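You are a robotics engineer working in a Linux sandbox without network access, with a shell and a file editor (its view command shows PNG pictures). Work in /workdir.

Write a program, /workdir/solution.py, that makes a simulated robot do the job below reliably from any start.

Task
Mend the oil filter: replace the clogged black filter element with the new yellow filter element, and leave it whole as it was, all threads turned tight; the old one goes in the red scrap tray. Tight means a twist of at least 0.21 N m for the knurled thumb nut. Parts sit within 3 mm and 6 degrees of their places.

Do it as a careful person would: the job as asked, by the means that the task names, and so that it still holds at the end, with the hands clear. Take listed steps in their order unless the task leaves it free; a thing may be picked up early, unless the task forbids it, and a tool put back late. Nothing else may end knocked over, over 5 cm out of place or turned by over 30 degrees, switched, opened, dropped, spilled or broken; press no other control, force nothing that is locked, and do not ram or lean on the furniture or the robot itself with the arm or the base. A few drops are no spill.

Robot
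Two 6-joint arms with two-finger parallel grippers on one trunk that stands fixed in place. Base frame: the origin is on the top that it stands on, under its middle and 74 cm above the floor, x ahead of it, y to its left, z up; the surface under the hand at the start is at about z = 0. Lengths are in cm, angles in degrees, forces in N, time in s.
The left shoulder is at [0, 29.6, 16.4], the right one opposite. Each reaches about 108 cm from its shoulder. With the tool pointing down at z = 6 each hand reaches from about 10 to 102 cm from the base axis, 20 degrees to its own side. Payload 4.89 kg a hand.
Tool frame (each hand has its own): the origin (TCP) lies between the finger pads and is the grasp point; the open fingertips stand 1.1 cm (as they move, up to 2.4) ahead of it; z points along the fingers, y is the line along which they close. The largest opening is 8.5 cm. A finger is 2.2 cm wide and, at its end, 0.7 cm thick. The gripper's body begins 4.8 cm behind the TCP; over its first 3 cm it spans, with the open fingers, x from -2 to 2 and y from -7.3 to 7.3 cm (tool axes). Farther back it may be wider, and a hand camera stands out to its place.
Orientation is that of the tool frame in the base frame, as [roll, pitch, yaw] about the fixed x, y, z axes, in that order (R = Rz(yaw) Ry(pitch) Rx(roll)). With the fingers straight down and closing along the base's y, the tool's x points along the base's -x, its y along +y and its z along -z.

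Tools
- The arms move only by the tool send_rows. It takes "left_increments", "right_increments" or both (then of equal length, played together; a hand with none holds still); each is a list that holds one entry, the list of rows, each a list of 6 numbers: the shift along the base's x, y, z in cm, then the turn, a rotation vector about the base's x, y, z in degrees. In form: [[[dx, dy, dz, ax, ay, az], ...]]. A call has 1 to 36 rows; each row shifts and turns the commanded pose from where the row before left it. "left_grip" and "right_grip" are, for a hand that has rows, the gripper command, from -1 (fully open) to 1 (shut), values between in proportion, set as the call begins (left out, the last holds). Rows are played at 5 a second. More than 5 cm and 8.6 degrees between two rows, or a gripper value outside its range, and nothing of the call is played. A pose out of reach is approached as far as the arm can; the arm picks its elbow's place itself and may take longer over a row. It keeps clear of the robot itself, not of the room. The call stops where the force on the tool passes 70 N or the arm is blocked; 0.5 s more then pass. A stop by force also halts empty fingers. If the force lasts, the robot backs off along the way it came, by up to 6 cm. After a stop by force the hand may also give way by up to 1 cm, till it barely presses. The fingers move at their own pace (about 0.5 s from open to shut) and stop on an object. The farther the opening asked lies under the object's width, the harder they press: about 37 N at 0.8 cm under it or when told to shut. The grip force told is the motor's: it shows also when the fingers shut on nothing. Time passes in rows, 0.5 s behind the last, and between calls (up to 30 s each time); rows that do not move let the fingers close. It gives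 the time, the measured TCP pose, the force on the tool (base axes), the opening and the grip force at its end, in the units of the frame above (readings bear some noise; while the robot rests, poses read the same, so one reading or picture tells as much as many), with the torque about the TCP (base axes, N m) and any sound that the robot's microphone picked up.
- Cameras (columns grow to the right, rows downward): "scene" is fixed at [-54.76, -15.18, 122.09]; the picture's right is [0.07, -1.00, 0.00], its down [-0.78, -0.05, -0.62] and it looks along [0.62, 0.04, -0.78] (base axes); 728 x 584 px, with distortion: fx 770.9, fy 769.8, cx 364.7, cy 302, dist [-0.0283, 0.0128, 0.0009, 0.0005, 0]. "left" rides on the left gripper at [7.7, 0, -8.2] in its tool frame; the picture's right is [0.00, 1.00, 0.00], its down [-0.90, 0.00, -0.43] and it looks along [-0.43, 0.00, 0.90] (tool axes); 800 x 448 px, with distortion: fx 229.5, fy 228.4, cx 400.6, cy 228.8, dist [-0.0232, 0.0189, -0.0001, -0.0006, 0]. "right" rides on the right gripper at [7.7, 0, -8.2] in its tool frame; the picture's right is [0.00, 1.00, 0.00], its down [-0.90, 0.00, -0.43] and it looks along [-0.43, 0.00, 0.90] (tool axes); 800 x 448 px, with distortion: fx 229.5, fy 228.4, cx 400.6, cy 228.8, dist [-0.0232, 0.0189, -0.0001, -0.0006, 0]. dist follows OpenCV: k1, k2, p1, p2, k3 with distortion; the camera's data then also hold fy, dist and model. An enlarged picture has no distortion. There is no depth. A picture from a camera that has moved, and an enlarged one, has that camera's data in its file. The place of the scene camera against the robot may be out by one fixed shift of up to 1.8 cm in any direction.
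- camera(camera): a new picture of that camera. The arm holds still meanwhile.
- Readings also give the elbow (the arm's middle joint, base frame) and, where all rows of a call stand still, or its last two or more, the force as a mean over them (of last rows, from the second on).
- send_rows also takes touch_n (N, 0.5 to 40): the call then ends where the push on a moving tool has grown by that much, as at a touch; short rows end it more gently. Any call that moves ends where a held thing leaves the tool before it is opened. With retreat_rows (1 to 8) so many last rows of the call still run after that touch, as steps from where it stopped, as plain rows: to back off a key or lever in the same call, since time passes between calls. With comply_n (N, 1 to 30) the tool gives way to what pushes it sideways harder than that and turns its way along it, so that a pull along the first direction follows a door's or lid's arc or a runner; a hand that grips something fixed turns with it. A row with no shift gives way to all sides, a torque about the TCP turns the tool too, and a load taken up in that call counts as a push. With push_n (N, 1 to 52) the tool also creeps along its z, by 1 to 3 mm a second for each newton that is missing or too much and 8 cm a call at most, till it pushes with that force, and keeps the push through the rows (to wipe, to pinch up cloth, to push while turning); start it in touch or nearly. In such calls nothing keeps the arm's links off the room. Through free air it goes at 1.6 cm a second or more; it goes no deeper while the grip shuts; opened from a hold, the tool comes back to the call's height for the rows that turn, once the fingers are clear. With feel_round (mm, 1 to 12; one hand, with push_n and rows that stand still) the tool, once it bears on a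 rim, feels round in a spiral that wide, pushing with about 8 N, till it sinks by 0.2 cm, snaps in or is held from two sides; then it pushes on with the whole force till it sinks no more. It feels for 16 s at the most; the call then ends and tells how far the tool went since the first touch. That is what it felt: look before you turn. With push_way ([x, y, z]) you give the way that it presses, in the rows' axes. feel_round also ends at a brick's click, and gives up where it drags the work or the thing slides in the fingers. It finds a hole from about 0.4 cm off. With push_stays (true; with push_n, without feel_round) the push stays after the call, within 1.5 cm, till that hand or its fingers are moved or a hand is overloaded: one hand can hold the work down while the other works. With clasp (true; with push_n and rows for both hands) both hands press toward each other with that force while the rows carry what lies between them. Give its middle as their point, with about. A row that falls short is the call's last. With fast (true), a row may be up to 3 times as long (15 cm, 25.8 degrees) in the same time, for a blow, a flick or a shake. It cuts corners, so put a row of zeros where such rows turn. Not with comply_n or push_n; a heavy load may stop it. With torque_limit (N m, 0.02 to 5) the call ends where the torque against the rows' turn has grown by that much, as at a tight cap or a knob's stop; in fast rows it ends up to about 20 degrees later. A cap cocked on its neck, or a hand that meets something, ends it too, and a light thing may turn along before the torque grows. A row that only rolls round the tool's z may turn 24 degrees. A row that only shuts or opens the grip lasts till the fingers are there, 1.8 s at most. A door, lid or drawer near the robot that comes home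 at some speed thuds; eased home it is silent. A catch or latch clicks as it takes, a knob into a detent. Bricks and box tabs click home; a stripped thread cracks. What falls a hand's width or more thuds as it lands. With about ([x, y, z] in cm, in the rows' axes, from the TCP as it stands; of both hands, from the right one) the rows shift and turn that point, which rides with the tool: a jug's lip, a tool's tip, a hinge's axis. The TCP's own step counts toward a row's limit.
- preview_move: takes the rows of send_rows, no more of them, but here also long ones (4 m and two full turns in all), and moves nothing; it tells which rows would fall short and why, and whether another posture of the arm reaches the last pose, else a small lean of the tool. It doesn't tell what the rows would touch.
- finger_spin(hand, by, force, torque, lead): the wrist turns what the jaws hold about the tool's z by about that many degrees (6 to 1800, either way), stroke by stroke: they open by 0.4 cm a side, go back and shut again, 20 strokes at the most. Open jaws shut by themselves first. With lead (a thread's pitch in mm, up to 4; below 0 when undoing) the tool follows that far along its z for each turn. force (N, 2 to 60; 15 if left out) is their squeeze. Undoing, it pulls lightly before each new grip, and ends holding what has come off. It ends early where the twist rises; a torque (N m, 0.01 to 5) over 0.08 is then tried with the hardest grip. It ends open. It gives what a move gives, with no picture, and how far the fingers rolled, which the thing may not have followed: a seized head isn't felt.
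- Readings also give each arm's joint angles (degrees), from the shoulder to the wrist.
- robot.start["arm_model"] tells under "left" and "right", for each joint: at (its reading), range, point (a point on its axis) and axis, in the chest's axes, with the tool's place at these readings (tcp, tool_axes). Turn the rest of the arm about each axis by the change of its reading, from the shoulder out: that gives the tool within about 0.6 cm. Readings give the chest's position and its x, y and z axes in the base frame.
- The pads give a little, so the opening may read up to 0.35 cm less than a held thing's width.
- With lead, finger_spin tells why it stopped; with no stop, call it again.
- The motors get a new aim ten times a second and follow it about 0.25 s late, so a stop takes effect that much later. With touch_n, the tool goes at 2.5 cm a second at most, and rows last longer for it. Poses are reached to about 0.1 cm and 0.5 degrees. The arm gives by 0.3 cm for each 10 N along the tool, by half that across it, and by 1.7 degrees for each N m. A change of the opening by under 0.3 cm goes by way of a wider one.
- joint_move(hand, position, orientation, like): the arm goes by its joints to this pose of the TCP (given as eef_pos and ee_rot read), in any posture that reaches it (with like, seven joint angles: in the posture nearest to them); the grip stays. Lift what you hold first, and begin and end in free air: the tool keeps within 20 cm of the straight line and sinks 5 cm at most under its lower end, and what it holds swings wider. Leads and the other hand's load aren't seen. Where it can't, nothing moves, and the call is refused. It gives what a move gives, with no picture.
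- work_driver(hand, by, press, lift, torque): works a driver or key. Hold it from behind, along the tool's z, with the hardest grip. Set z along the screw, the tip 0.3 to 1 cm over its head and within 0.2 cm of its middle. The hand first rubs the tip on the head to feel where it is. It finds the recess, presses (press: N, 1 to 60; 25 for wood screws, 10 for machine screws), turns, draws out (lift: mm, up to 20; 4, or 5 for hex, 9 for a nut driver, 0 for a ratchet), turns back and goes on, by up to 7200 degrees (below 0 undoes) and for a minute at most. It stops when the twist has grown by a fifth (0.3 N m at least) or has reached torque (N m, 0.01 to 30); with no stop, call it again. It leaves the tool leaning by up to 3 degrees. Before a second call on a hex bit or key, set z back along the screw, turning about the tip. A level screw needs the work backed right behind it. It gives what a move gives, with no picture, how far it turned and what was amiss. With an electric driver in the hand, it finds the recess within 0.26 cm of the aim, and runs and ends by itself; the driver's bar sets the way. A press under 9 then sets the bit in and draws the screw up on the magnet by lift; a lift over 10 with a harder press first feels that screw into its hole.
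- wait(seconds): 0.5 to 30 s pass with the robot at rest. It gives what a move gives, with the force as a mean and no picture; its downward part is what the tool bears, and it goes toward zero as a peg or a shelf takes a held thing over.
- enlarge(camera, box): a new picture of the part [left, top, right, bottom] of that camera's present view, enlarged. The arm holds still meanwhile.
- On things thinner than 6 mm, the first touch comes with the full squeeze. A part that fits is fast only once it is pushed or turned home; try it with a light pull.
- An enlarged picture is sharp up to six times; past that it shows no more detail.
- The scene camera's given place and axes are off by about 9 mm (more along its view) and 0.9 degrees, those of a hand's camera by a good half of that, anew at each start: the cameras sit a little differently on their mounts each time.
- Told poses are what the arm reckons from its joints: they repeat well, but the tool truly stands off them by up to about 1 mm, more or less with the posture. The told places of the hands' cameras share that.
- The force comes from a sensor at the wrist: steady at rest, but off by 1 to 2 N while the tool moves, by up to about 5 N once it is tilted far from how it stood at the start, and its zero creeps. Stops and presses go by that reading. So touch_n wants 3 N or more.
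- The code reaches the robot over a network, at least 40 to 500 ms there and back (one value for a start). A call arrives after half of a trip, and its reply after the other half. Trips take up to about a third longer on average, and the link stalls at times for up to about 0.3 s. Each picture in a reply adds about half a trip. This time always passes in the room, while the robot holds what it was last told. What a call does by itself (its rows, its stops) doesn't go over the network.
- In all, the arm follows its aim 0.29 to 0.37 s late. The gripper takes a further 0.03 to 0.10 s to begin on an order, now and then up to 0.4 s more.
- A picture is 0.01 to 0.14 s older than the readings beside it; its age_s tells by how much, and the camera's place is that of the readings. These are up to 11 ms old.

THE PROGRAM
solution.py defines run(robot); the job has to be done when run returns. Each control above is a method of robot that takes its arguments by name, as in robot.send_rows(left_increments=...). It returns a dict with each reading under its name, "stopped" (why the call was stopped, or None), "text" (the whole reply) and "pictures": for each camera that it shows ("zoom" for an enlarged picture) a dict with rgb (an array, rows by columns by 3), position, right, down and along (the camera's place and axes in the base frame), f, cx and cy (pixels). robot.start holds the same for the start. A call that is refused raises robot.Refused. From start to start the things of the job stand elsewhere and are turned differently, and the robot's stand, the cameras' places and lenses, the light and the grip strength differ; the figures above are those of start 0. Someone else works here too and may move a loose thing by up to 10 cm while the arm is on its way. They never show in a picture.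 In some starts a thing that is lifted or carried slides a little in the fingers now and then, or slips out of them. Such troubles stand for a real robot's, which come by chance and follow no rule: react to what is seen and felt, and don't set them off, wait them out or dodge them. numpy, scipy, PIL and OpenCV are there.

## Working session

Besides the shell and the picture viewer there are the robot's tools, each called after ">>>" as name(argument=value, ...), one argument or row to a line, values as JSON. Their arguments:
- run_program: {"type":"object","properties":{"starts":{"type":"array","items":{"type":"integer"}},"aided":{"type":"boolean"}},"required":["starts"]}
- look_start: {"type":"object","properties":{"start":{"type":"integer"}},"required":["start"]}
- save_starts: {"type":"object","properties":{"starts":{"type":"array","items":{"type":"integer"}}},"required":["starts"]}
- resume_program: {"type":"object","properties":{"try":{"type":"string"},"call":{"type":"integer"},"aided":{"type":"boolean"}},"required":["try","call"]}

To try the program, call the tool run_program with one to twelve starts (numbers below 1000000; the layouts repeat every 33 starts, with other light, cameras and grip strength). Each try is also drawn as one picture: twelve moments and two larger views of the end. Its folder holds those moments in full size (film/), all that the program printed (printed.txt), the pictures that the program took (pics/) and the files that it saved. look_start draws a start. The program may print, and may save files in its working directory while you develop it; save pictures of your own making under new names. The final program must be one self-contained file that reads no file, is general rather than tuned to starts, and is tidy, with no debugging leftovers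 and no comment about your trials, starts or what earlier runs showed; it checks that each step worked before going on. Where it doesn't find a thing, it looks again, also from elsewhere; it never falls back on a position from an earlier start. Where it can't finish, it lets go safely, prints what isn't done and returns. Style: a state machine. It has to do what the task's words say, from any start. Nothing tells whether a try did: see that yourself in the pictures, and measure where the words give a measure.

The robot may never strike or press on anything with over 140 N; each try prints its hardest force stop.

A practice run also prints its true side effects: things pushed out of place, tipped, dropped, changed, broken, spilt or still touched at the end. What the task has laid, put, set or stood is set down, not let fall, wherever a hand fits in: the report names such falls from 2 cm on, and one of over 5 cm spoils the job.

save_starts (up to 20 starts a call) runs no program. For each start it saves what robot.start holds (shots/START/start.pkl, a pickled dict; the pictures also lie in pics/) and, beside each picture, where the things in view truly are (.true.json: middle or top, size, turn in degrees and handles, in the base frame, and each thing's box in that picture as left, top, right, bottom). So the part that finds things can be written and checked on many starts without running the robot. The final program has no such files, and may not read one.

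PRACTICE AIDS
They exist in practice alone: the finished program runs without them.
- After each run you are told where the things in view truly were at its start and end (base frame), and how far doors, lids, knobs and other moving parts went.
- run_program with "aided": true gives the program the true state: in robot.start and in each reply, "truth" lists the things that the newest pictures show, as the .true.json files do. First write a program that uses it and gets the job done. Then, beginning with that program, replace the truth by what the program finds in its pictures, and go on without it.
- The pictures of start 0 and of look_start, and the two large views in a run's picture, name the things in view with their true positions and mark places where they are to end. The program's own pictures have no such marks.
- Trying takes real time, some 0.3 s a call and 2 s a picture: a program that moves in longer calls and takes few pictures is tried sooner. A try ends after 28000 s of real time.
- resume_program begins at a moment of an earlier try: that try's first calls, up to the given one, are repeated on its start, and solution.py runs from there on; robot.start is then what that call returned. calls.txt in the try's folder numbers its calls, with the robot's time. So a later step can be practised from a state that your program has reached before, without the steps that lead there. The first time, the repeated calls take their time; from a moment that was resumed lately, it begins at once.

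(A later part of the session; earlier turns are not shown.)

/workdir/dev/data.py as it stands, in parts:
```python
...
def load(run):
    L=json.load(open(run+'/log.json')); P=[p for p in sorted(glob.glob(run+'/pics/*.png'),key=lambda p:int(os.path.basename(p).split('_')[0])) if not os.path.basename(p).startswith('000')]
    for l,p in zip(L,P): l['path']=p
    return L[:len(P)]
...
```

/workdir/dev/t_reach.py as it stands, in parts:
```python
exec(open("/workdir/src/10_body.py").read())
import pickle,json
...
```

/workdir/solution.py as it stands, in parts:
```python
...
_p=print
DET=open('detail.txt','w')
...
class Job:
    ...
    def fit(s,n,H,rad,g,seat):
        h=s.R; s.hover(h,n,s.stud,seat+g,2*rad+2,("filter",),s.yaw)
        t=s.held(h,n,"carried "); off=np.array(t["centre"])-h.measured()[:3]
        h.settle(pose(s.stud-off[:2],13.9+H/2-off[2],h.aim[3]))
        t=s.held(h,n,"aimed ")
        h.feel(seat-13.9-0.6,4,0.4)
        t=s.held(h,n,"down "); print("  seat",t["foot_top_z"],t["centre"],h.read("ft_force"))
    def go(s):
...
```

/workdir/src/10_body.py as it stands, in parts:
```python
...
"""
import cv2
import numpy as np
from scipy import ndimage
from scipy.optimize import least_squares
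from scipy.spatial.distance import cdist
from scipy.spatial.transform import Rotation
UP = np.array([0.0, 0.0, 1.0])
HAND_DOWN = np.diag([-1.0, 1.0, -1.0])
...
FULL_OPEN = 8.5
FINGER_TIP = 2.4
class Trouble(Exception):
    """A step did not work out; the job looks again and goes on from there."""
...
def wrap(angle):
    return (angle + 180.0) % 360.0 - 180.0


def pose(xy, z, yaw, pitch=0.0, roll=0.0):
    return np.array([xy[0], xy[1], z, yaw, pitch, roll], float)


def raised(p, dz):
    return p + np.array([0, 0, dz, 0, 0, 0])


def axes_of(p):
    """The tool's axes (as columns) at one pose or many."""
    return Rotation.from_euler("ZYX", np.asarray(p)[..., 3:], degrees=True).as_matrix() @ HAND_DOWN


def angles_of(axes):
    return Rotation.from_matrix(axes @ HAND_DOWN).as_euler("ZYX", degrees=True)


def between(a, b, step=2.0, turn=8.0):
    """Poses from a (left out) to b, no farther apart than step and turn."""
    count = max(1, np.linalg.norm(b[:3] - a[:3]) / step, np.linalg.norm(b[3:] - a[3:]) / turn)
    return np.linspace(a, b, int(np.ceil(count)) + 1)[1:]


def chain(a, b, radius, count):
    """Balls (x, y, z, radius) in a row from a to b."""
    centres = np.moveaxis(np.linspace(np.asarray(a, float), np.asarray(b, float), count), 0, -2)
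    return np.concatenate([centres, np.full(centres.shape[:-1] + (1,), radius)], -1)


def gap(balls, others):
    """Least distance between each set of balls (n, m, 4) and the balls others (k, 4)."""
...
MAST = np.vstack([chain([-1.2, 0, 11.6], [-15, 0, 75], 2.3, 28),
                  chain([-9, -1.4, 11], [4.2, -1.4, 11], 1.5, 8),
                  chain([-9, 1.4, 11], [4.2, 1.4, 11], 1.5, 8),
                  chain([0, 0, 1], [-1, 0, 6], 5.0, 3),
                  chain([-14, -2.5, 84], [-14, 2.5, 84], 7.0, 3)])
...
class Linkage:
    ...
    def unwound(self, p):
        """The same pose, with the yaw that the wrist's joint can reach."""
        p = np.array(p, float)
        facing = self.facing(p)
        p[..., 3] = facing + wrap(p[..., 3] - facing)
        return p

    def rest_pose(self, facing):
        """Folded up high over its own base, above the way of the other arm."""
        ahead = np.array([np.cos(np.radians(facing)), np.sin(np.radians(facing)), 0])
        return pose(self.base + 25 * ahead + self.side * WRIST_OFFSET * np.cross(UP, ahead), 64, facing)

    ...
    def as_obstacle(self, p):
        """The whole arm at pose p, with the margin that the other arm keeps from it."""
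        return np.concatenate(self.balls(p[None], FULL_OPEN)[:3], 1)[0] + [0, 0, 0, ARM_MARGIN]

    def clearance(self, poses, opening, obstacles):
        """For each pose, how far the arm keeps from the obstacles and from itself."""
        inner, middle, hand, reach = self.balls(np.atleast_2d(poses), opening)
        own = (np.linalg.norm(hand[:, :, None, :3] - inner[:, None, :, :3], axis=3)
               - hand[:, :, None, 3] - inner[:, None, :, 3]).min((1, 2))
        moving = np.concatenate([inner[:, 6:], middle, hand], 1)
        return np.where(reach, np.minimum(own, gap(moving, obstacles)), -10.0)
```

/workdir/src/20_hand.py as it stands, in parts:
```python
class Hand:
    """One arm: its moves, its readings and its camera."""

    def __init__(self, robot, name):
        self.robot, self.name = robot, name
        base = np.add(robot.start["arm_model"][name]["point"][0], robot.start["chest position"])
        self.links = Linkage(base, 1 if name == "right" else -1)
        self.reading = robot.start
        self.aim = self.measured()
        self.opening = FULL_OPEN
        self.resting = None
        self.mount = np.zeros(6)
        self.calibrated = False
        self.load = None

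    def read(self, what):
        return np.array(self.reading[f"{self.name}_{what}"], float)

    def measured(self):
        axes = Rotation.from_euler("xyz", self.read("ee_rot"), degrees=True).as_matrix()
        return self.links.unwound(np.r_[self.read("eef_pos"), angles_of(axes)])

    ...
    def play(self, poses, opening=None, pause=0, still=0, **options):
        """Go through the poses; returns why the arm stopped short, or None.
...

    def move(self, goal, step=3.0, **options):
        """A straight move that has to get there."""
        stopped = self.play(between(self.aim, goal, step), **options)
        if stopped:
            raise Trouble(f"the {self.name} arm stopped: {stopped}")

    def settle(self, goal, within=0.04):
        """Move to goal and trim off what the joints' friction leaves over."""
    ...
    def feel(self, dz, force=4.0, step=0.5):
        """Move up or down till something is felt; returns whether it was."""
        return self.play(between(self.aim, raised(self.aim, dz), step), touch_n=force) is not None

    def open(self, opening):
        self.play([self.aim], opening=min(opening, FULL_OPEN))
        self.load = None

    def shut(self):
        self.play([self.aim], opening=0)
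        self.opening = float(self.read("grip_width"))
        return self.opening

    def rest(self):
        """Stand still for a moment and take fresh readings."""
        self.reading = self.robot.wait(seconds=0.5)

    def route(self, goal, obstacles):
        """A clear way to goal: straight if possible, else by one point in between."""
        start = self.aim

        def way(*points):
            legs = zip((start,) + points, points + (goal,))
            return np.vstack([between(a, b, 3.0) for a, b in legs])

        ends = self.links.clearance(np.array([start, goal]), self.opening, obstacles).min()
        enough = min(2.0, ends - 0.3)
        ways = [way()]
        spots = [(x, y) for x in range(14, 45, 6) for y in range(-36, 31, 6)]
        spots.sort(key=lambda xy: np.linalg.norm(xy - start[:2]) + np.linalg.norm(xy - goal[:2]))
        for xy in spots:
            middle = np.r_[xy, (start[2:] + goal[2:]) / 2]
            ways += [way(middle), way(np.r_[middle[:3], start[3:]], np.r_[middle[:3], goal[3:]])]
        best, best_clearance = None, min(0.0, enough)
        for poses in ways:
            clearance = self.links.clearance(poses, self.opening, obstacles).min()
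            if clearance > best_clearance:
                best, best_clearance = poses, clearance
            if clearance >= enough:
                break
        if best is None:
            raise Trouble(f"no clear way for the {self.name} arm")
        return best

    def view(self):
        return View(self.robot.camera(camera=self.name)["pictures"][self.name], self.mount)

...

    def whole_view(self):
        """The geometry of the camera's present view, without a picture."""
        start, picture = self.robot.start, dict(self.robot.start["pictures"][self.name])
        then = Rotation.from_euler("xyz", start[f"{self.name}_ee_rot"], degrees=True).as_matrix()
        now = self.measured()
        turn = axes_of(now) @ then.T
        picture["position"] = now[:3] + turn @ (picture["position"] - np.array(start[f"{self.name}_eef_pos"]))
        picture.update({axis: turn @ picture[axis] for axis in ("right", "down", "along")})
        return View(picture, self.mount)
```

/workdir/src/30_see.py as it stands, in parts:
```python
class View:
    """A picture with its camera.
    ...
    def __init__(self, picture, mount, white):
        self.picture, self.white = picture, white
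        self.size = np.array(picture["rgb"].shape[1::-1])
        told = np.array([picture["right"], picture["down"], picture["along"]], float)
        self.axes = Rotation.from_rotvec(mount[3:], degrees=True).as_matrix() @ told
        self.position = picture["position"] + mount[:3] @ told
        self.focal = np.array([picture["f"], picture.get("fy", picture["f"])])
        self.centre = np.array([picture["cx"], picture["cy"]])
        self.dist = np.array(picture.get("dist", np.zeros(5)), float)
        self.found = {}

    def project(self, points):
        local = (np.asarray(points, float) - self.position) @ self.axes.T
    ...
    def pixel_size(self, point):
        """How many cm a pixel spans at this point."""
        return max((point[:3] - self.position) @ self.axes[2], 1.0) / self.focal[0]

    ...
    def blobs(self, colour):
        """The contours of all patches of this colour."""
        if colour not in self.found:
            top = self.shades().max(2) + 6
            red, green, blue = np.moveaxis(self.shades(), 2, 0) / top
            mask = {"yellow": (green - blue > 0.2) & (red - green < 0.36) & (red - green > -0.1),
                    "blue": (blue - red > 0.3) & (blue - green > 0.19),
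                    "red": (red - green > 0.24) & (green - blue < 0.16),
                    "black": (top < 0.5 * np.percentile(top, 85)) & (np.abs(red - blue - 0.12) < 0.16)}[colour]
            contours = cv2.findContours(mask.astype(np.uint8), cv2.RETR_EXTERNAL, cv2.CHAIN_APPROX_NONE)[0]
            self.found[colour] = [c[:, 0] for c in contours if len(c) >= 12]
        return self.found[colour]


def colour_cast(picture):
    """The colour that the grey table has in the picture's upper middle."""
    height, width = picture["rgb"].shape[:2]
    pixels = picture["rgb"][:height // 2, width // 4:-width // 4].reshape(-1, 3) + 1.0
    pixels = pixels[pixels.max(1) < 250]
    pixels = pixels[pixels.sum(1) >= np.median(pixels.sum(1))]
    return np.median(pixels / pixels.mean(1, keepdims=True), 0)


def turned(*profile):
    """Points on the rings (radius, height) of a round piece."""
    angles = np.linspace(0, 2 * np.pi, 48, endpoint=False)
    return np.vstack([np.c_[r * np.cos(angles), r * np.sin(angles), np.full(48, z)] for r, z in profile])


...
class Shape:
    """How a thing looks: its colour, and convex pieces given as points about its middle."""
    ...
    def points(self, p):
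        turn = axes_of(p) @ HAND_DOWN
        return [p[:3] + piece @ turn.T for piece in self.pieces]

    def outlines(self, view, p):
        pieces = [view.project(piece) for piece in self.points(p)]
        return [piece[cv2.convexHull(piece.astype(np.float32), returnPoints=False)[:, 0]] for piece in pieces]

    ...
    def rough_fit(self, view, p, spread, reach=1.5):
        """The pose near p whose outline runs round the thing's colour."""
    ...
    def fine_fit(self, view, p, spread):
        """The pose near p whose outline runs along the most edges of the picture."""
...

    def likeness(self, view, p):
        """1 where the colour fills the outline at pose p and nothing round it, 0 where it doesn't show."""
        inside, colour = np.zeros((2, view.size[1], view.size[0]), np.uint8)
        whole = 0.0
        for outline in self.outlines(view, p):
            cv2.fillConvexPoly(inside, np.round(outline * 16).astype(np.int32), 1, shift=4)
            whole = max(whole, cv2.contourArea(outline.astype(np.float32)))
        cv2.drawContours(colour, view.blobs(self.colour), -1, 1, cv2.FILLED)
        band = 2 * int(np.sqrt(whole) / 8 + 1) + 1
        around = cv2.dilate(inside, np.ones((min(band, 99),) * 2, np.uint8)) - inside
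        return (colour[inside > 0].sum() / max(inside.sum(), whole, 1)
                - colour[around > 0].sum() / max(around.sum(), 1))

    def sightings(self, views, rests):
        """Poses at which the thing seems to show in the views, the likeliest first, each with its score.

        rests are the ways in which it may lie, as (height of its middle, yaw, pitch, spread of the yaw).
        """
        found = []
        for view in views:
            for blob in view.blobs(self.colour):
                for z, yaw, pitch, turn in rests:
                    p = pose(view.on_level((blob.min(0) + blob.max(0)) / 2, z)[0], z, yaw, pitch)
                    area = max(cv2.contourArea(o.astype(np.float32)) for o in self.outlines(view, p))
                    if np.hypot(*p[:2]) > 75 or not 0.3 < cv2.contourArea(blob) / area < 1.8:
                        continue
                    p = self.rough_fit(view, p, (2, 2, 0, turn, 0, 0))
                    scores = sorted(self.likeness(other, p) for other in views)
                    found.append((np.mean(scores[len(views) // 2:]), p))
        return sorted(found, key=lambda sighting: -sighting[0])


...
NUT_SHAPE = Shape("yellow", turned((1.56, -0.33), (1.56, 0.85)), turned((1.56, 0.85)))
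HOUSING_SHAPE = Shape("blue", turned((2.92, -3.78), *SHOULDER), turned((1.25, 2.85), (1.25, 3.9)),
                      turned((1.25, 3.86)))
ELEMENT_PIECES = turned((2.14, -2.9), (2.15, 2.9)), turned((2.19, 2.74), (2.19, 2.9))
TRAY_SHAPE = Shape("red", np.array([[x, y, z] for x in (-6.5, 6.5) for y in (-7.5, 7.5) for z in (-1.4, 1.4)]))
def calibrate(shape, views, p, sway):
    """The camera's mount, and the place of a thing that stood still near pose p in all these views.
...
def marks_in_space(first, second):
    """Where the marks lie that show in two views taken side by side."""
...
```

View /workdir/dev/a.png

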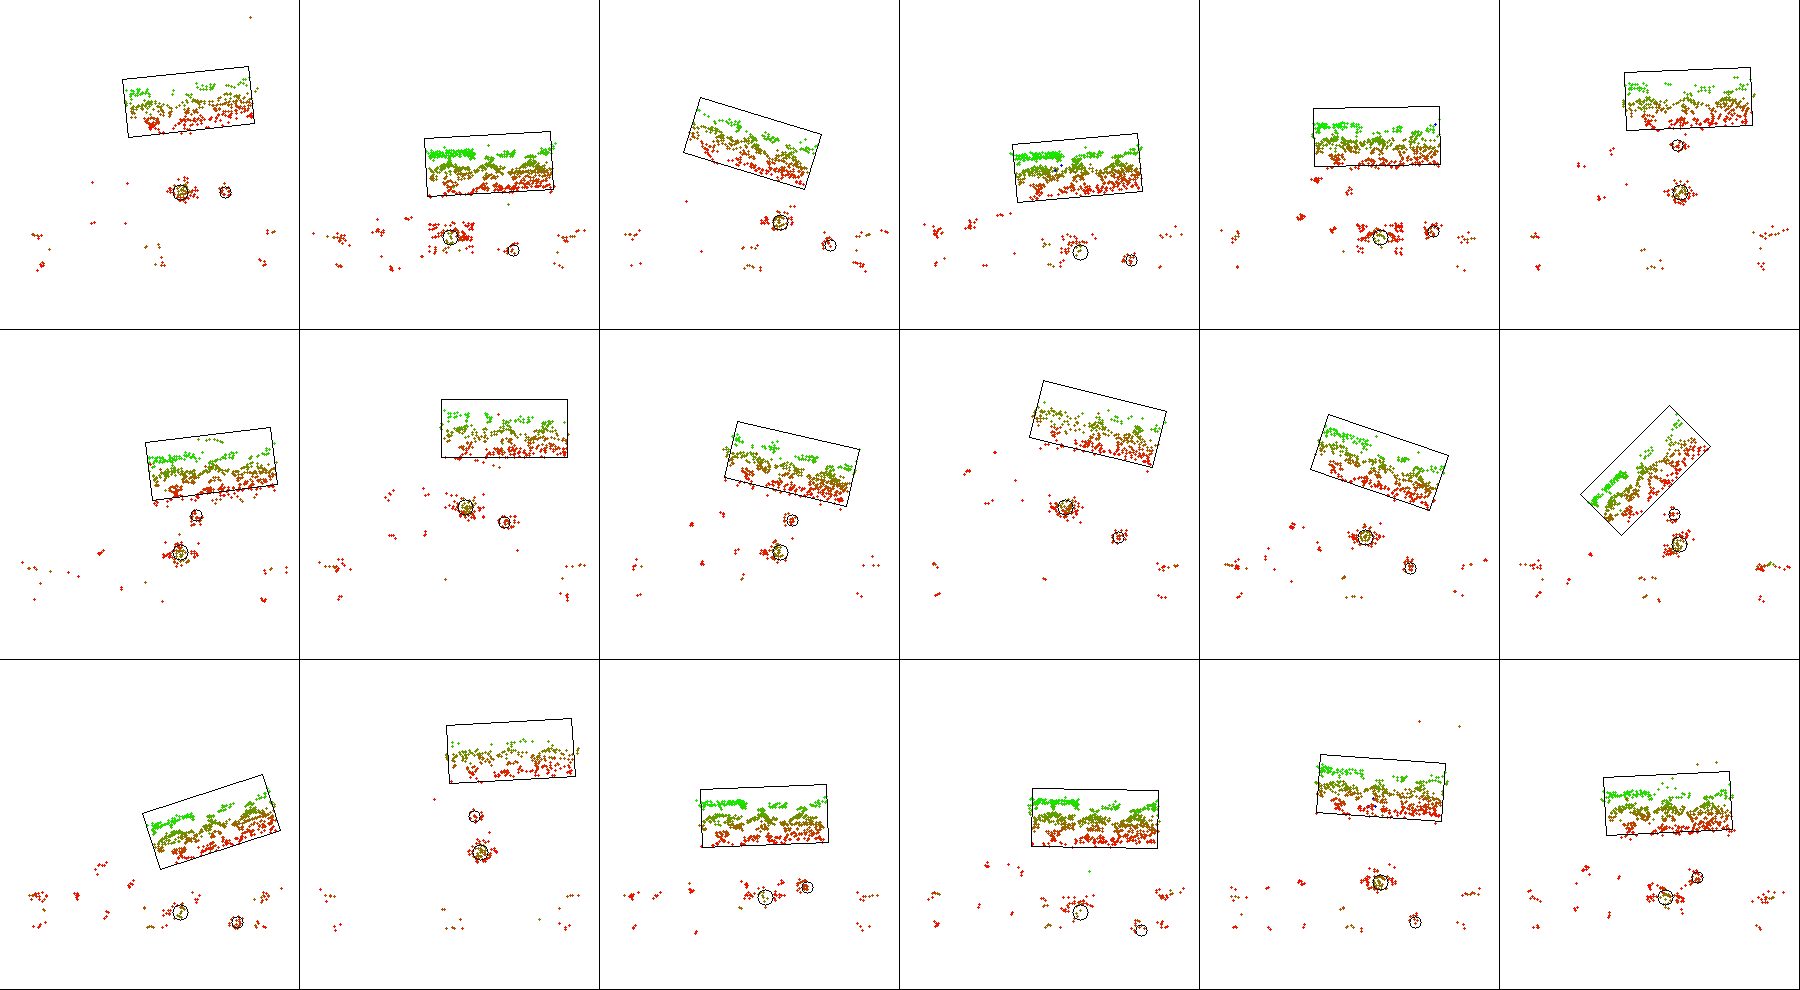

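```bash
cd /workdir
for r in 012_start17 012_start23 013_start11 013_start14; do echo == $r; cat runs/$r/detail.txt runs/$r/printed.txt 2>/dev/null | grep -E "^arc|undone|pull|screwed|knurled|aimed nut|down nut|seat \[1[23]" | cut -c1-200; done; tail -22 runs/013_start11/calls.txt | cut -c1-220; ls runs/00[3-9]*/printed.txt | xargs grep -il "finger_spin\|spin" 
```

```text
== 012_start17
arc -84.78048994190998 215.21951005809 -15.0
  undone 2400.0 1.5 41.0
   in hand aimed nut [ 0.01 -0.03 -1.58] 1 3.08
   in hand down nut [ 0.02 -0.02 -1.64] 0 3.08
  seat [12.8, 14.5]
  pull [ 0.6  0.4 -6.5]
   ! 456.0 down nut ['stopped in row 5 (right hand): the torque grew by the amount asked; the commanded pose is now the measured one']
  screwed 2167.91951005809 [ 5.98 -9.98 14.08] [-1.2 -1.6  2.5] [ 0.09 -0.18 -0.15] 3.08
-0.01 0.1 0.01 0.09 0.19 0.23 0.37 {'name': 'knurled thumb nut', 'centre': [6.0, -10.0, 12.8], 'size': [3.2, 3.2, 1.7], 'yaw': 121.0, 'tilt': 0, 'foot_top_z': [12.0, 13.7]}
== 012_start23
arc -104.01290348915734 195.98709651084266 -7.105427357601002e-15
  undone 2400.0 0.6 39.8
   in hand aimed nut [-0.05 -0.06 -1.63] 1 3.16
   in hand down nut [-0.11 -0.03 -1.61] 0 3.16
  seat [13.1, 14.8]
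  pull [ -0.5   5.8 -13.6]
   ! 494.0 down nut ['stopped in row 4 (right hand): the torque grew by the amount asked; the commanded pose is now the measured one']
  screwed 2432.8870965108426 [18.43 -9.93 14.31] [-1.3 -0.1  0.5] [ 0.09  0.1  -0.17] 3.08
0.19 0.21 0.11 0.08 0.33 {'name': 'knurled thumb nut', 'centre': [18.4, -9.9, 12.8], 'size': [3.2, 3.2, 1.7], 'yaw': -101.0, 'tilt': 0, 'foot_top_z': [12.0, 13.7]}
== 013_start11
arc -101.67874577060275 198.32125422939725 0.0
  undone 2400.0 0.8 32.3
   in hand aimed nut [-0.07  0.01 -1.67] 1 3.08
   in hand down nut [-0.08 -0.04 -1.68] 0 3.08
  seat [12.7, 14.5]
  pull [-1.2  1.1 -4.7]
   ! 453.7 down nut ['stopped in row 6 (right hand): the torque grew by the amount asked; the commanded pose is now the measured one']
  screwed 2174.1212542293974 [21.05 -5.01 14.1 ] [1.2 1.2 0. ] [ 0.15  0.15 -0.27] 3.08
0.27 0.26 0.21 0.12 0.05 0.24 0.34 {'name': 'knurled thumb nut', 'centre': [21.0, -5.0, 12.8], 'size': [3.2, 3.2, 1.7], 'yaw': 135.0, 'tilt': 0, 'foot_top_z': [12.0, 13.7]}
== 013_start14
arc -88.71428726169766 211.28571273830232 0.0
  undone 2400.0 1.2 40.4
   in hand aimed nut [ 0.12  0.05 -1.64] 1 3.19
   in hand down nut [ 0.09  0.05 -1.59] 0 3.19
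  seat [12.8, 14.5]
  pull [ 0.4  0.8 -6.7]
   ! 443.2 down nut ['stopped in row 6 (right hand): the torque grew by the amount asked; the commanded pose is now the measured one']
  screwed 2167.6857127383023 [10.94 -4.99 14.01] [ 0.4  0.5 -0.8] [-0.07  0.01 -0.24] 3.08
-0.21 0.23 0.35 {'name': 'knurled thumb nut', 'centre': [11.0, -5.0, 12.8], 'size': [3.2, 3.2, 1.7], 'yaw': 130.0, 'tilt': 0, 'foot_top_z': [12.0, 13.7]}
222 435.8 s send_rows
223 439.5 s send_rows
224 440.9 s send_rows
225 445.1 s send_rows
226 446.4 s send_rows
227 450.0 s send_rows
228 451.9 s send_rows
229 453.7 s send_rows
230 454.9 s send_rows
231 456.6 s send_rows
232 457.7 s wait
233 459.6 s send_rows
234 461.1 s send_rows
235 462.5 s send_rows
236 463.9 s send_rows
237 465.4 s send_rows
238 466.8 s send_rows
239 468.2 s send_rows
240 469.7 s send_rows
241 470.9 s send_rows
242 472.1 s send_rows
243 472.3 s enlarge
runs/004_start1/printed.txt
runs/005_start1/printed.txt
```

```bash
cd /workdir && python3 - <<'E'
s=open('src/10_body.py').read()
s=s.replace('''def angles_of(axes):''','''def turn_of(p):
    """The turn that takes a thing from upright to pose p."""
    return axes_of(p) @ HAND_DOWN


def angles_of(axes):''')
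s=s.replace('''def chain(a, b''','''def apart(a, b):
    """How far two places are from each other, seen from above."""
    return np.linalg.norm(np.asarray(a)[..., :2] - np.asarray(b)[..., :2], axis=-1)


def chain(a, b''')
s=s.replace('''        moving = np.concatenate([inner[:, 6:], middle, hand], 1)
        return np.where(reach, np.minimum(own, gap(moving, obstacles)), -10.0)''','''        moving = np.concatenate([inner[:, 6:], middle, hand], 1)
        table = (moving[:, :-8, 2] - moving[:, :-8, 3]).min(1) + 1.0
        return np.where(reach, np.min([own, table, gap(moving, obstacles)], 0), -10.0)''')
s=s.replace('"""For each pose, how far the arm keeps from the obstacles and from itself."""','"""For each pose, how far the arm keeps from the obstacles, the table and itself."""')
open('src/10_body.py','w').write(s)

s=open('src/30_see.py').read()
s=s.replace('''        turn = axes_of(p) @ HAND_DOWN
        return [p[:3] + piece @ turn.T for piece in self.pieces]''','''        turn = turn_of(p)
        return [p[:3] + piece @ turn.T for piece in self.pieces]''')
s=s.replace('''        self.found = {}

''','''        self.hidden = np.zeros(self.size[::-1], np.uint8)
        self.found = {}

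    def hide(self, points):
        """Note that these points, and all between them, block the view."""
        cv2.fillConvexPoly(self.hidden, cv2.convexHull(np.round(self.project(points)).astype(np.int32)), 1)

''',1)
s=s.replace('''        return self.found[colour]


def colour_cast''','''        return self.found[colour]

    def is_bare(self, xy, radius):
        """Whether the table shows neither colours nor edges round this place."""
        disc = np.zeros_like(self.hidden)
        rim = self.project(turned((radius, 0)) + (*xy[:2], 0))
        cv2.fillConvexPoly(disc, np.round(rim).astype(np.int32), 1)
        shown = disc > cv2.dilate(self.hidden, np.ones((7, 7), np.uint8))
        shades = cv2.GaussianBlur(self.shades(), (0, 0), 1)
        top = shades.max(2) + 6
        marked = (np.ptp(shades, axis=2) > 0.22 * top) | (np.hypot(*np.gradient(top)) > 0.07 * top)
        return marked[shown].sum() <= 0.015 * shown.sum()


def colour_cast''')
i=s.index("    def likeness"); j=s.index("    def sightings")
s=s[:i]+'''    def likeness(self, view, p):
        """1 where the colour fills the outline at pose p and nothing round it, 0 where it doesn't show."""
        inside, colour = np.zeros((2,) + view.hidden.shape, np.uint8)
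        area = 1.0
        for outline in self.outlines(view, p):
            cv2.fillConvexPoly(inside, np.round(outline * 16).astype(np.int32), 1, shift=4)
            area = max(area, cv2.contourArea(outline.astype(np.float32)))
        cv2.drawContours(colour, view.blobs(self.colour), -1, 1, cv2.FILLED)
        band = min(2 * int(np.sqrt(area) / 8) + 3, 61)
        around = cv2.dilate(inside, np.ones((band, band), np.uint8)) - inside > view.hidden
        inside = inside > view.hidden
        return colour[inside].sum() / max(inside.sum(), area / 2) - colour[around].sum() / max(around.sum(), 1)

'''+s[j:]
open('src/30_see.py','w').write(s)

s=open('src/20_hand.py').read()
s=s.replace('''        self.calibrated = False
        self.load = None
''','''        self.white = np.ones(3)
        self.load = None
        self.grasp = None
''')
s=s.replace('''    """One arm: its moves, its readings and its camera."""''','''    """One arm: its moves, its readings and its camera.

    load is the part that it carries, and grasp the part's pose as seen from the hand.
    """''')
i=s.index("    def view(self):"); j=s.index("    def whole_view")
s=s[:i]+'''    def note_grasp(self, p):
        """Note that the load is at pose p just now."""
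        now = self.measured()
        axis = turn_of(p)[:, 2] @ turn_of(now)
        self.grasp = np.r_[(p[:3] - now[:3]) @ turn_of(now), np.degrees(np.arctan2(axis[0], axis[2]))]

    def load_pose(self):
        now = self.measured()
        return np.r_[now[:3] + turn_of(now) @ self.grasp[:3], now[3], now[4] + self.grasp[3], now[5]]

    def pose_for(self, p):
        """The hand's pose that brings its load to pose p."""
        goal = pose(p, p[2], p[3], wrap(p[4] - self.grasp[3]))
        goal[:3] -= turn_of(goal) @ self.grasp[:3]
        return goal

    def view(self):
        view = View(self.robot.camera(camera=self.name)["pictures"][self.name], self.mount, self.white)
        now, half = self.measured(), self.opening / 2 + 1.2
        fingers = np.array([[x, side * y, z] for side in (-1, 1)
                            for x, y, z in ((1.2, half, FINGER_TIP), (2, 7.5, -4.8), (-20, 7.5, -4.8))])
        view.hide(now[:3] + fingers @ axes_of(now).T)
        if self.load:
            view.hide(np.vstack(self.load.shape.points(self.load_pose())))
        return view

    def close_view(self, shape, p):
        """An enlarged picture of a thing that is at about pose p."""
        whole = self.whole_view()
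        pixels = whole.project(np.vstack(shape.points(p)))
        least = np.array([40, 36])
        half = np.maximum(np.ptp(pixels, axis=0) / 2 + 1.3 / whole.pixel_size(p), least)
        middle = np.clip((pixels.min(0) + pixels.max(0)) / 2, least, whole.size - least)
        box = np.clip(np.r_[middle - half, middle + half], 0, np.tile(whole.size, 2))
        reply = self.robot.enlarge(camera=self.name, box=[int(v) for v in box])
        return View(reply["pictures"]["zoom"], self.mount, self.white)

'''+s[j:]
s=s.replace("        return View(picture, self.mount)","        return View(picture, self.mount, self.white)")
open('src/20_hand.py','w').write(s)
E
cat > src/40_bench.py <<'E'


TRAVEL_Z = 19.8
STUD_TIP = 13.2
PLATE_RADIUS = 8.6
TRAY_FLOOR = 0.4
TRAY_HALF = np.array([6.2, 7.2])
YAWS = np.arange(-180.0, 180.0, 15.0)
ROOMY = 2.0
FILTER, TABLE, HAND, LOST = "on the filter", "on the table", "in a hand", "not found"


class Part:
    """A part of the filter, and where it is thought to be.

    grip is how far above its middle the TCP takes it, and seat the height of its middle when fitted.
    least holds the support and the likeness that it must have in a picture to count as seen.
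    """

    def __init__(self, name, shape, radius, height, grip, seat, least):
        self.name, self.shape, self.least = name, shape, least
        self.radius, self.height, self.grip, self.seat = radius, height, grip, seat
        self.opening = min(2 * radius + 2.4, FULL_OPEN)
        self.place, self.pose = FILTER, None

    def upright(self):
        return abs(self.pose[4]) < 20

    def rests(self):
        """The ways in which it may lie on the table."""
        return [(self.height / 2, 0, 0, 0)] + [(self.radius, yaw, 90, 20) for yaw in range(0, 360, 45)]

    def balls(self):
        half = max(self.height / 2 - 0.6 * self.radius, 0) * turn_of(self.pose)[:, 2]
        return chain(self.pose[:3] - half, self.pose[:3] + half, self.radius + 0.2, 3)

    def grips(self, leans):
        """Poses at which a hand may take it."""
        if self.upright():
            return np.array([pose(self.pose, self.pose[2] + self.grip, yaw, lean) for lean in leans for yaw in YAWS])
        point = self.pose[:3] + self.height / 8 * turn_of(self.pose)[:, 2] + 0.7 * UP
        return np.array([pose(point, point[2], self.pose[3] + turn, lean)
                         for turn, lean in ((0, 45), (0, 60), (180, -30), (180, -45))])


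class Bench:
    """What stands where, and how the arms get about among it."""

    def __init__(self, robot):
        self.right, self.left = Hand(robot, "right"), Hand(robot, "left")
        self.nut = Part("thumb nut", NUT_SHAPE, 1.6, 1.7, 1.65, 12.85, (0.7, 0.55))
        self.housing = Part("housing", HOUSING_SHAPE, 2.9, 7.8, 0.9, 8.1, (0.5, 0.55))
        self.old = Part("old element", Shape("black", *ELEMENT_PIECES), 2.2, 5.8, 1.9, 7.1, (0.65, 0.2))
        self.new = Part("new element", Shape("yellow", *ELEMENT_PIECES), 2.2, 5.8, 1.9, 7.1, (0.65, 0.6))
        self.new.place = LOST
        self.parts = [self.nut, self.housing, self.old, self.new]
        self.stud = self.tray = None
        self.scenery = np.zeros((0, 4))
        self.taken_spots = []

    def other(self, hand):
        return self.left if hand is self.right else self.right

    def obstacles(self, skip=None):
        """All that stands on the table as balls, but for the part or the FILTER's column to skip."""
        balls = [MAST, self.scenery]
        balls += [part.balls() for part in self.parts if part.place == TABLE and part is not skip]
        if self.stud is not None:
            balls.append(np.c_[turned((6.0, 0.8))[::4] + (*self.stud, 0), np.full(12, 2.5)])
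            if skip != FILTER:
                balls.append(chain((*self.stud, 3), (*self.stud, 10.7), 3.2, 4))
        if self.tray is not None:
            corners = TRAY_SHAPE.points(self.tray)[0][[1, 3, 7, 5]] - 1.0 * UP
            balls += [chain(a, b, 1.0, 7) for a, b in zip(corners, np.roll(corners, 1, 0))]
        return np.vstack(balls)

    def stance(self, hand, goals, opening, skip=None, cost=0.0):
        """The best of the goals to come down to from above.

        Returns its clearance, the goal, and which way the other arm should face meanwhile.
        """
        other = self.other(hand)
        goals = hand.links.unwound(goals)
        tops = goals.copy()
        tops[:, 2] = np.maximum(tops[:, 2], TRAVEL_Z + 1)
        ways = np.linspace(goals, tops, 4).reshape(-1, 6)
        among_things = hand.links.clearance(ways, opening, self.obstacles(skip))
        moving = np.concatenate(hand.links.balls(ways, opening)[:3], 1)
        options = []
        for facing in (-45, -60, -75, -90) if other is self.left else (45, 60, 75, 90, -60, -75, -90):
            from_other = gap(moving, other.links.as_obstacle(other.links.rest_pose(facing)))
            clearance = np.minimum(among_things, from_other).reshape(4, -1).min(0)
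            score = (np.minimum(clearance, ROOMY + 0.6) - cost - 0.001 * np.abs(goals[:, 3] - hand.aim[3])
                     - 0.4 * (facing != other.resting))
            best = score.argmax()
            options.append((score[best], clearance[best], goals[best], facing))
        return max(options, key=lambda option: option[0])[1:]

    def hover(self, hand, goals, opening, skip=None, cost=0.0):
        """Go to above the best of the goals, and return that goal."""
        clearance, goal, facing = self.stance(hand, goals, opening, skip, cost)
        if clearance < -0.3:
            raise Trouble(f"no room for the {hand.name} hand")
        self.park(self.other(hand), facing)
        self.travel(hand, np.r_[goal[:2], max(goal[2], self.travel_height(hand, goal)), goal[3:]])
        return goal

    @staticmethod
    def travel_height(hand, p):
        """How high the hand must be, turned as at pose p, to pass over the filter with its load."""
        if not hand.load:
            return TRAVEL_Z
        reach = np.linalg.norm(hand.grasp[:3]) + np.hypot(hand.load.radius, hand.load.height / 2) * (abs(p[4]) > 5)
        return max(TRAVEL_Z, STUD_TIP + 1.5 + max(reach, hand.load.height / 2 - hand.grasp[2]))

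    def travel(self, hand, goal):
        """Go to a pose that lies above all the work, by a clear way."""
        if hand.resting is not None:
            side = hand.links.side
            self.park(hand, side * float(np.clip(side * hand.links.facing(goal), 45, 75)))
            hand.resting = None
        if goal[2] > hand.aim[2] + 0.3 and hand.aim[2] < TRAVEL_Z + 3:
            hand.move(raised(hand.aim, min(goal[2], TRAVEL_Z + 3) - hand.aim[2]))
        hand.follow(hand.route(goal, np.vstack([self.obstacles(), self.other(hand).balls()])))

    def park(self, hand, facing):
        """Fold the arm up over its own base, facing this way."""
        if hand.resting is None:
            side = hand.links.side
            first = side * float(np.clip(side * hand.links.facing(hand.aim), 45 if hand is self.left else -20, 75))
            self.travel(hand, hand.links.rest_pose(first))
            hand.resting = first
        if facing != hand.resting:
            facings = np.linspace(hand.resting, facing, int(abs(facing - hand.resting) / 6) + 2)[1:]
            hand.follow([hand.links.rest_pose(angle) for angle in facings])
            hand.resting = facing

    @staticmethod
    def set_downs(hand, xy, z):
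        """Poses at which the hand's load stands upright with its middle at this place."""
        return np.array([hand.pose_for(pose(xy, z, yaw)) for yaw in YAWS])

    def free_spot(self, hand):
        """A roomy place near the filter where the hand can set its load down and the right hand can take it."""
        part = hand.load
        things = np.vstack([self.obstacles()] + [[*arm.links.base[:2], 0, 9] for arm in (self.left, self.right)]
                           + [[*self.stud, 0, PLATE_RADIUS], [*self.tray[:2], 0, TRAY_HALF[1]]]
                           + [[*xy, 0, 2] for xy in self.taken_spots])
        things = things[things[:, 2] < 16]
        spots = np.mgrid[2:56:2.0, -36:30:2.0].reshape(2, -1).T
        room = (cdist(spots, things[:, :2]) - things[:, 3]).min(1) - part.radius
        cost = apart(spots, self.stud) + 2.5 * np.maximum(5 - room, 0)
        for least in (ROOMY + 0.5, 0.8):
            for xy in spots[np.argsort(cost)][room[np.argsort(cost)] > 1.2][:120]:
                retakes = np.array([pose(xy, part.height / 2 + part.grip, yaw) for yaw in YAWS])
                if (self.stance(self.right, retakes, part.opening)[0] > least
                        and self.stance(hand, self.set_downs(hand, xy, part.height / 2), part.opening)[0] > least - 1):
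                    return xy
        raise Trouble(f"no free place for the {part.name}")

    def in_tray(self, part):
        inward = (part.pose[:3] - self.tray[:3]) @ turn_of(self.tray)
        return part.place == TABLE and (np.abs(inward[:2]) < TRAY_HALF - 1.5).all()
E
cat > src/50_eyes.py <<'E'


STATIONS = ((32, -22), (22, -6), (34, 4))
LOOKOUTS = ((22, -6, 0), (30, -22, 0), (34, 6, 0), (30, -12, 180), (24, 8, 180), (20, -14, 90), (24, 0, -90),
            (28, -26, 90), (34, -4, 90))
LOOKOUT_Z = 40.0
TRAY_RESTS = [(1.4, yaw, 0, 25) for yaw in (0, 45, 90, 135)]


class Lookout(Bench):
    """Finds the things on the bench and keeps track of them."""

    def views_from_everywhere(self, hand):
        """The view from where the hand is, then from one lookout after the other."""
        yield hand.view()
        for x, y, yaw in LOOKOUTS:
            goals = np.array([pose((x, y), LOOKOUT_Z, yaw + turn) for turn in (0, -30, 30)])
            if self.stance(hand, goals, hand.opening)[0] > 1:
                self.hover(hand, goals, hand.opening, cost=np.array([0, 0.2, 0.2]))
                yield hand.view()

    def examine(self, hand, part, guesses=None):
        """Look closely for the part at one of these poses; notes its pose and returns whether it shows."""
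        guesses = [part.pose] if guesses is None else guesses
        view = hand.close_view(part.shape, guesses[0])
        fits = []
        for guess in guesses:
            if guess[2] > 5:
                spread = np.array([0.25, 0.25, 0.4, 0, 0, 0])
            else:
                spread = np.array([0.5, 0.5, 0, 8 * (abs(guess[4]) > 45), 0, 0])
            for start in (guess, part.shape.rough_fit(view, guess, 3 * spread)):
                fit = part.shape.fine_fit(view, start, spread)
                fits.append((part.shape.support(view, fit), part.shape.likeness(view, fit), fit))
        support, likeness, fit = max(fits, key=lambda entry: entry[0] + entry[1] / 2)
        if support < part.least[0] or likeness < part.least[1]:
            return False
        part.pose = fit
        return True

    def on_stud(self, hand, part):
        """Look whether the part is on the stud, and note it if so."""
        heights = part.seat + np.array([0.6, 0, 1.2] if part is self.nut else [1.1, 0, 2.2])
        if self.examine(hand, part, [pose(self.stud, z, 0) for z in heights]) and apart(part.pose, self.stud) < 0.9:
            part.place = FILTER
            return True
        return False

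    def hidden_by_scenery(self, view, p):
        """Whether what shows at pose p is really a part of the scenery, such as a drawing on the leaflet."""
        sight = chain(view.position, p[:3], 0, 40)[None]
        return gap(sight, self.scenery)[0] < 0.3

    def find(self, hand, part):
        """Look for a part that is not where it was."""
        part.place = LOST
        near_stud = part.pose is not None and apart(part.pose, self.stud) < 5
        for view in self.views_from_everywhere(hand):
            if near_stud and self.on_stud(hand, part):
                return
            tried = []
            for score, p in part.shape.sightings([view], part.rests()):
                if score < 0.4 or len(tried) == 3:
                    break
                if any(apart(p, earlier) < 3 for earlier in tried) or self.hidden_by_scenery(view, p):
                    continue
                tried.append(p)
                if self.examine(hand, part, [p] + [pose(p, *rest[:3]) for rest in part.rests()]):
                    part.place = TABLE
                    return
        raise Trouble(f"the {part.name} is nowhere to be seen")

    def find_tray(self, hand):
        for view in self.views_from_everywhere(hand):
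            sightings = TRAY_SHAPE.sightings([view], TRAY_RESTS)
            if self.tray is not None:
                again = TRAY_SHAPE.rough_fit(view, self.tray, (2, 2, 0, 10, 0, 0))
                sightings.append((TRAY_SHAPE.likeness(view, again) + 0.02, again))
            score, tray = max(sightings, key=lambda sighting: sighting[0], default=(0, None))
            if score > 0.8:
                self.tray = tray
                return
        raise Trouble("the scrap tray is nowhere to be seen")

    def measure_grasp(self, hand):
        """See how the load sits in the fingers."""
        part, expected = hand.load, hand.load_pose()
        view = hand.close_view(part.shape, expected)
        for guess in [expected] + [expected + (0, 0, dz, 0, tilt, 0) for dz in (-0.9, 0, -1.8) for tilt in (0, -12, 12)]:
            fit = part.shape.fine_fit(view, guess, (0.25, 0.1, 0.4, 0, 4, 0))
            if abs(fit[4] - expected[4]) < 2.5:
                fit = part.shape.fine_fit(view, np.r_[fit[:4], expected[4:]], (0.1, 0.06, 0.1, 0, 0, 0))
            if part.shape.support(view, fit) > part.least[0] and part.shape.likeness(view, fit) > part.least[1]:
                hand.note_grasp(fit)
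                return True
        if hand.read("grip_width") < 2 * part.radius - 0.8:
            raise Trouble(f"the {part.name} has slipped out")
        return False

    def survey(self):
        """Find the filter, the tray and the new element, and map whatever else stands up from the table."""
        hand, views = self.right, []
        self.park(self.left, -60)
        for xy in STATIONS:
            self.travel(hand, pose(xy, LOOKOUT_Z, 0))
            views.append(hand.view())
            hand.move(hand.aim + (0, 4, 0, 0, 0, 0))
            views.append(hand.view())
        hand.white = colour_cast(views[2].picture)
        views = [View(view.picture, hand.mount, hand.white) for view in views]
        self.stud = self.find_filter(hand, views)
        for part in (self.nut, self.housing, self.old):
            part.pose = pose(self.stud, part.seat, 0)
        marks = np.vstack([marks_in_space(*pair) for pair in zip(views[::2], views[1::2])])
        self.map_scenery(marks[apart(marks, self.stud) > PLATE_RADIUS + 1])
        score, self.tray = max(TRAY_SHAPE.sightings(views, TRAY_RESTS), key=lambda s: s[0], default=(0, None))
        if score < 0.6:
            self.tray = None
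            self.find_tray(hand)
        for score, p in self.new.shape.sightings(views, self.new.rests()[:1])[:1]:
            if score > 0.5:
                self.new.place, self.new.pose = TABLE, p
        if self.new.place == LOST:
            self.find(hand, self.new)

    def find_filter(self, hand, views):
        """Where the filter stands: the place at which both its housing and its nut show."""
        rests = [(self.housing.seat, 0, 0, 0)]
        for score, p in HOUSING_SHAPE.sightings(views, rests)[:1]:
            if score > 0.55:
                return p[:2]
        for view in self.views_from_everywhere(hand):
            for score, p in HOUSING_SHAPE.sightings([view], rests)[:2]:
                if score > 0.45 and self.examine(hand, self.nut, [pose(p, self.nut.seat, 0)]):
                    return self.nut.pose[:2]
        raise Trouble("the filter is nowhere to be seen")

    def map_scenery(self, marks):
        """Keep the marks that belong to something big, as balls."""
        marks = marks[(marks[:, 2] > 2.0) & (marks[:, 2] < 35)]
        robot = np.vstack([MAST, self.left.balls(), self.right.balls()])
        marks = marks[gap(np.c_[marks, np.zeros(len(marks))][:, None], robot) > 3]
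        cells = np.unique(np.round(marks / 2.5).astype(int), axis=0, return_index=True)[1]
        marks = marks[cells]
        labels = connected_components(cdist(marks, marks) < 3.6)[1]
        marks = marks[np.bincount(labels)[labels] >= 25] if len(marks) else marks
        self.scenery = np.c_[marks, np.full(len(marks), 1.6)]

    def views_round_nut(self, hand):
        """Close views of the nut on the filter from all sides and two heights."""
        views = []
        facing = hand.links.facing(pose(self.stud, TRAVEL_Z, 0))
        for turn, z, aside in ((140, 24, 3), (50, 18.5, 0), (-50, 24, -3), (-140, 18.5, 0)):
            goals = np.array([pose(self.stud, z, yaw) for yaw in YAWS])
            goals[:, :2] += aside * axes_of(goals)[:, :2, 1]
            goal = self.hover(hand, goals, hand.opening, cost=0.01 * np.abs(wrap(YAWS - facing - turn)))
            hand.move(goal)
            if not views:
                hand.white = colour_cast(hand.view().picture)
            views.append(hand.close_view(NUT_SHAPE, self.nut.pose))
        return views

    def learn_camera(self, hand, views, sway):
        """Work out from views of the nut how the hand's camera really sits."""
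        mount, place, support = calibrate(NUT_SHAPE, views, pose(self.stud, self.nut.seat, 0), sway)
        if support < 0.7:
            raise Trouble(f"the {hand.name} camera's views of the nut do not agree")
        hand.mount = mount
        return place[:2]
E
cat > src/60_work.py <<'E'


LEAD = 0.125 / 360
NUT_OPENING = 4.8
NUT_GRIP = 1.55
PULL_FORCE = 2.5
SEAT_TORQUE = 0.12
TIGHT_TORQUE = 0.3
LEANS = (0, -12, -22)


class Fitter(Lookout):
    """Takes parts up, sets them down and fits them."""

    def take(self, part):
        """Get the part into the right hand, upright, from wherever it is."""
        hand = self.right
        for holder in (self.left, self.right):
            if holder.load and (holder is self.left or holder.load is not part or not self.sits_well(hand)):
                self.set_aside(holder)
        if part.place == LOST:
            self.find(self.busy_hand(), part)
        if part.place == FILTER:
            self.lift_off(part)
        elif part.place == TABLE:
            self.bring_in_reach(part)
            self.pick_up(hand, part, LEANS[:1])

    def busy_hand(self):
        return self.right if self.left.resting is not None else self.left

    @staticmethod
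    def sits_well(hand):
        return abs(hand.grasp[3]) < 8 and abs(hand.grasp[0]) < 0.7 and hand.grasp[2] > -hand.load.grip - 1.3

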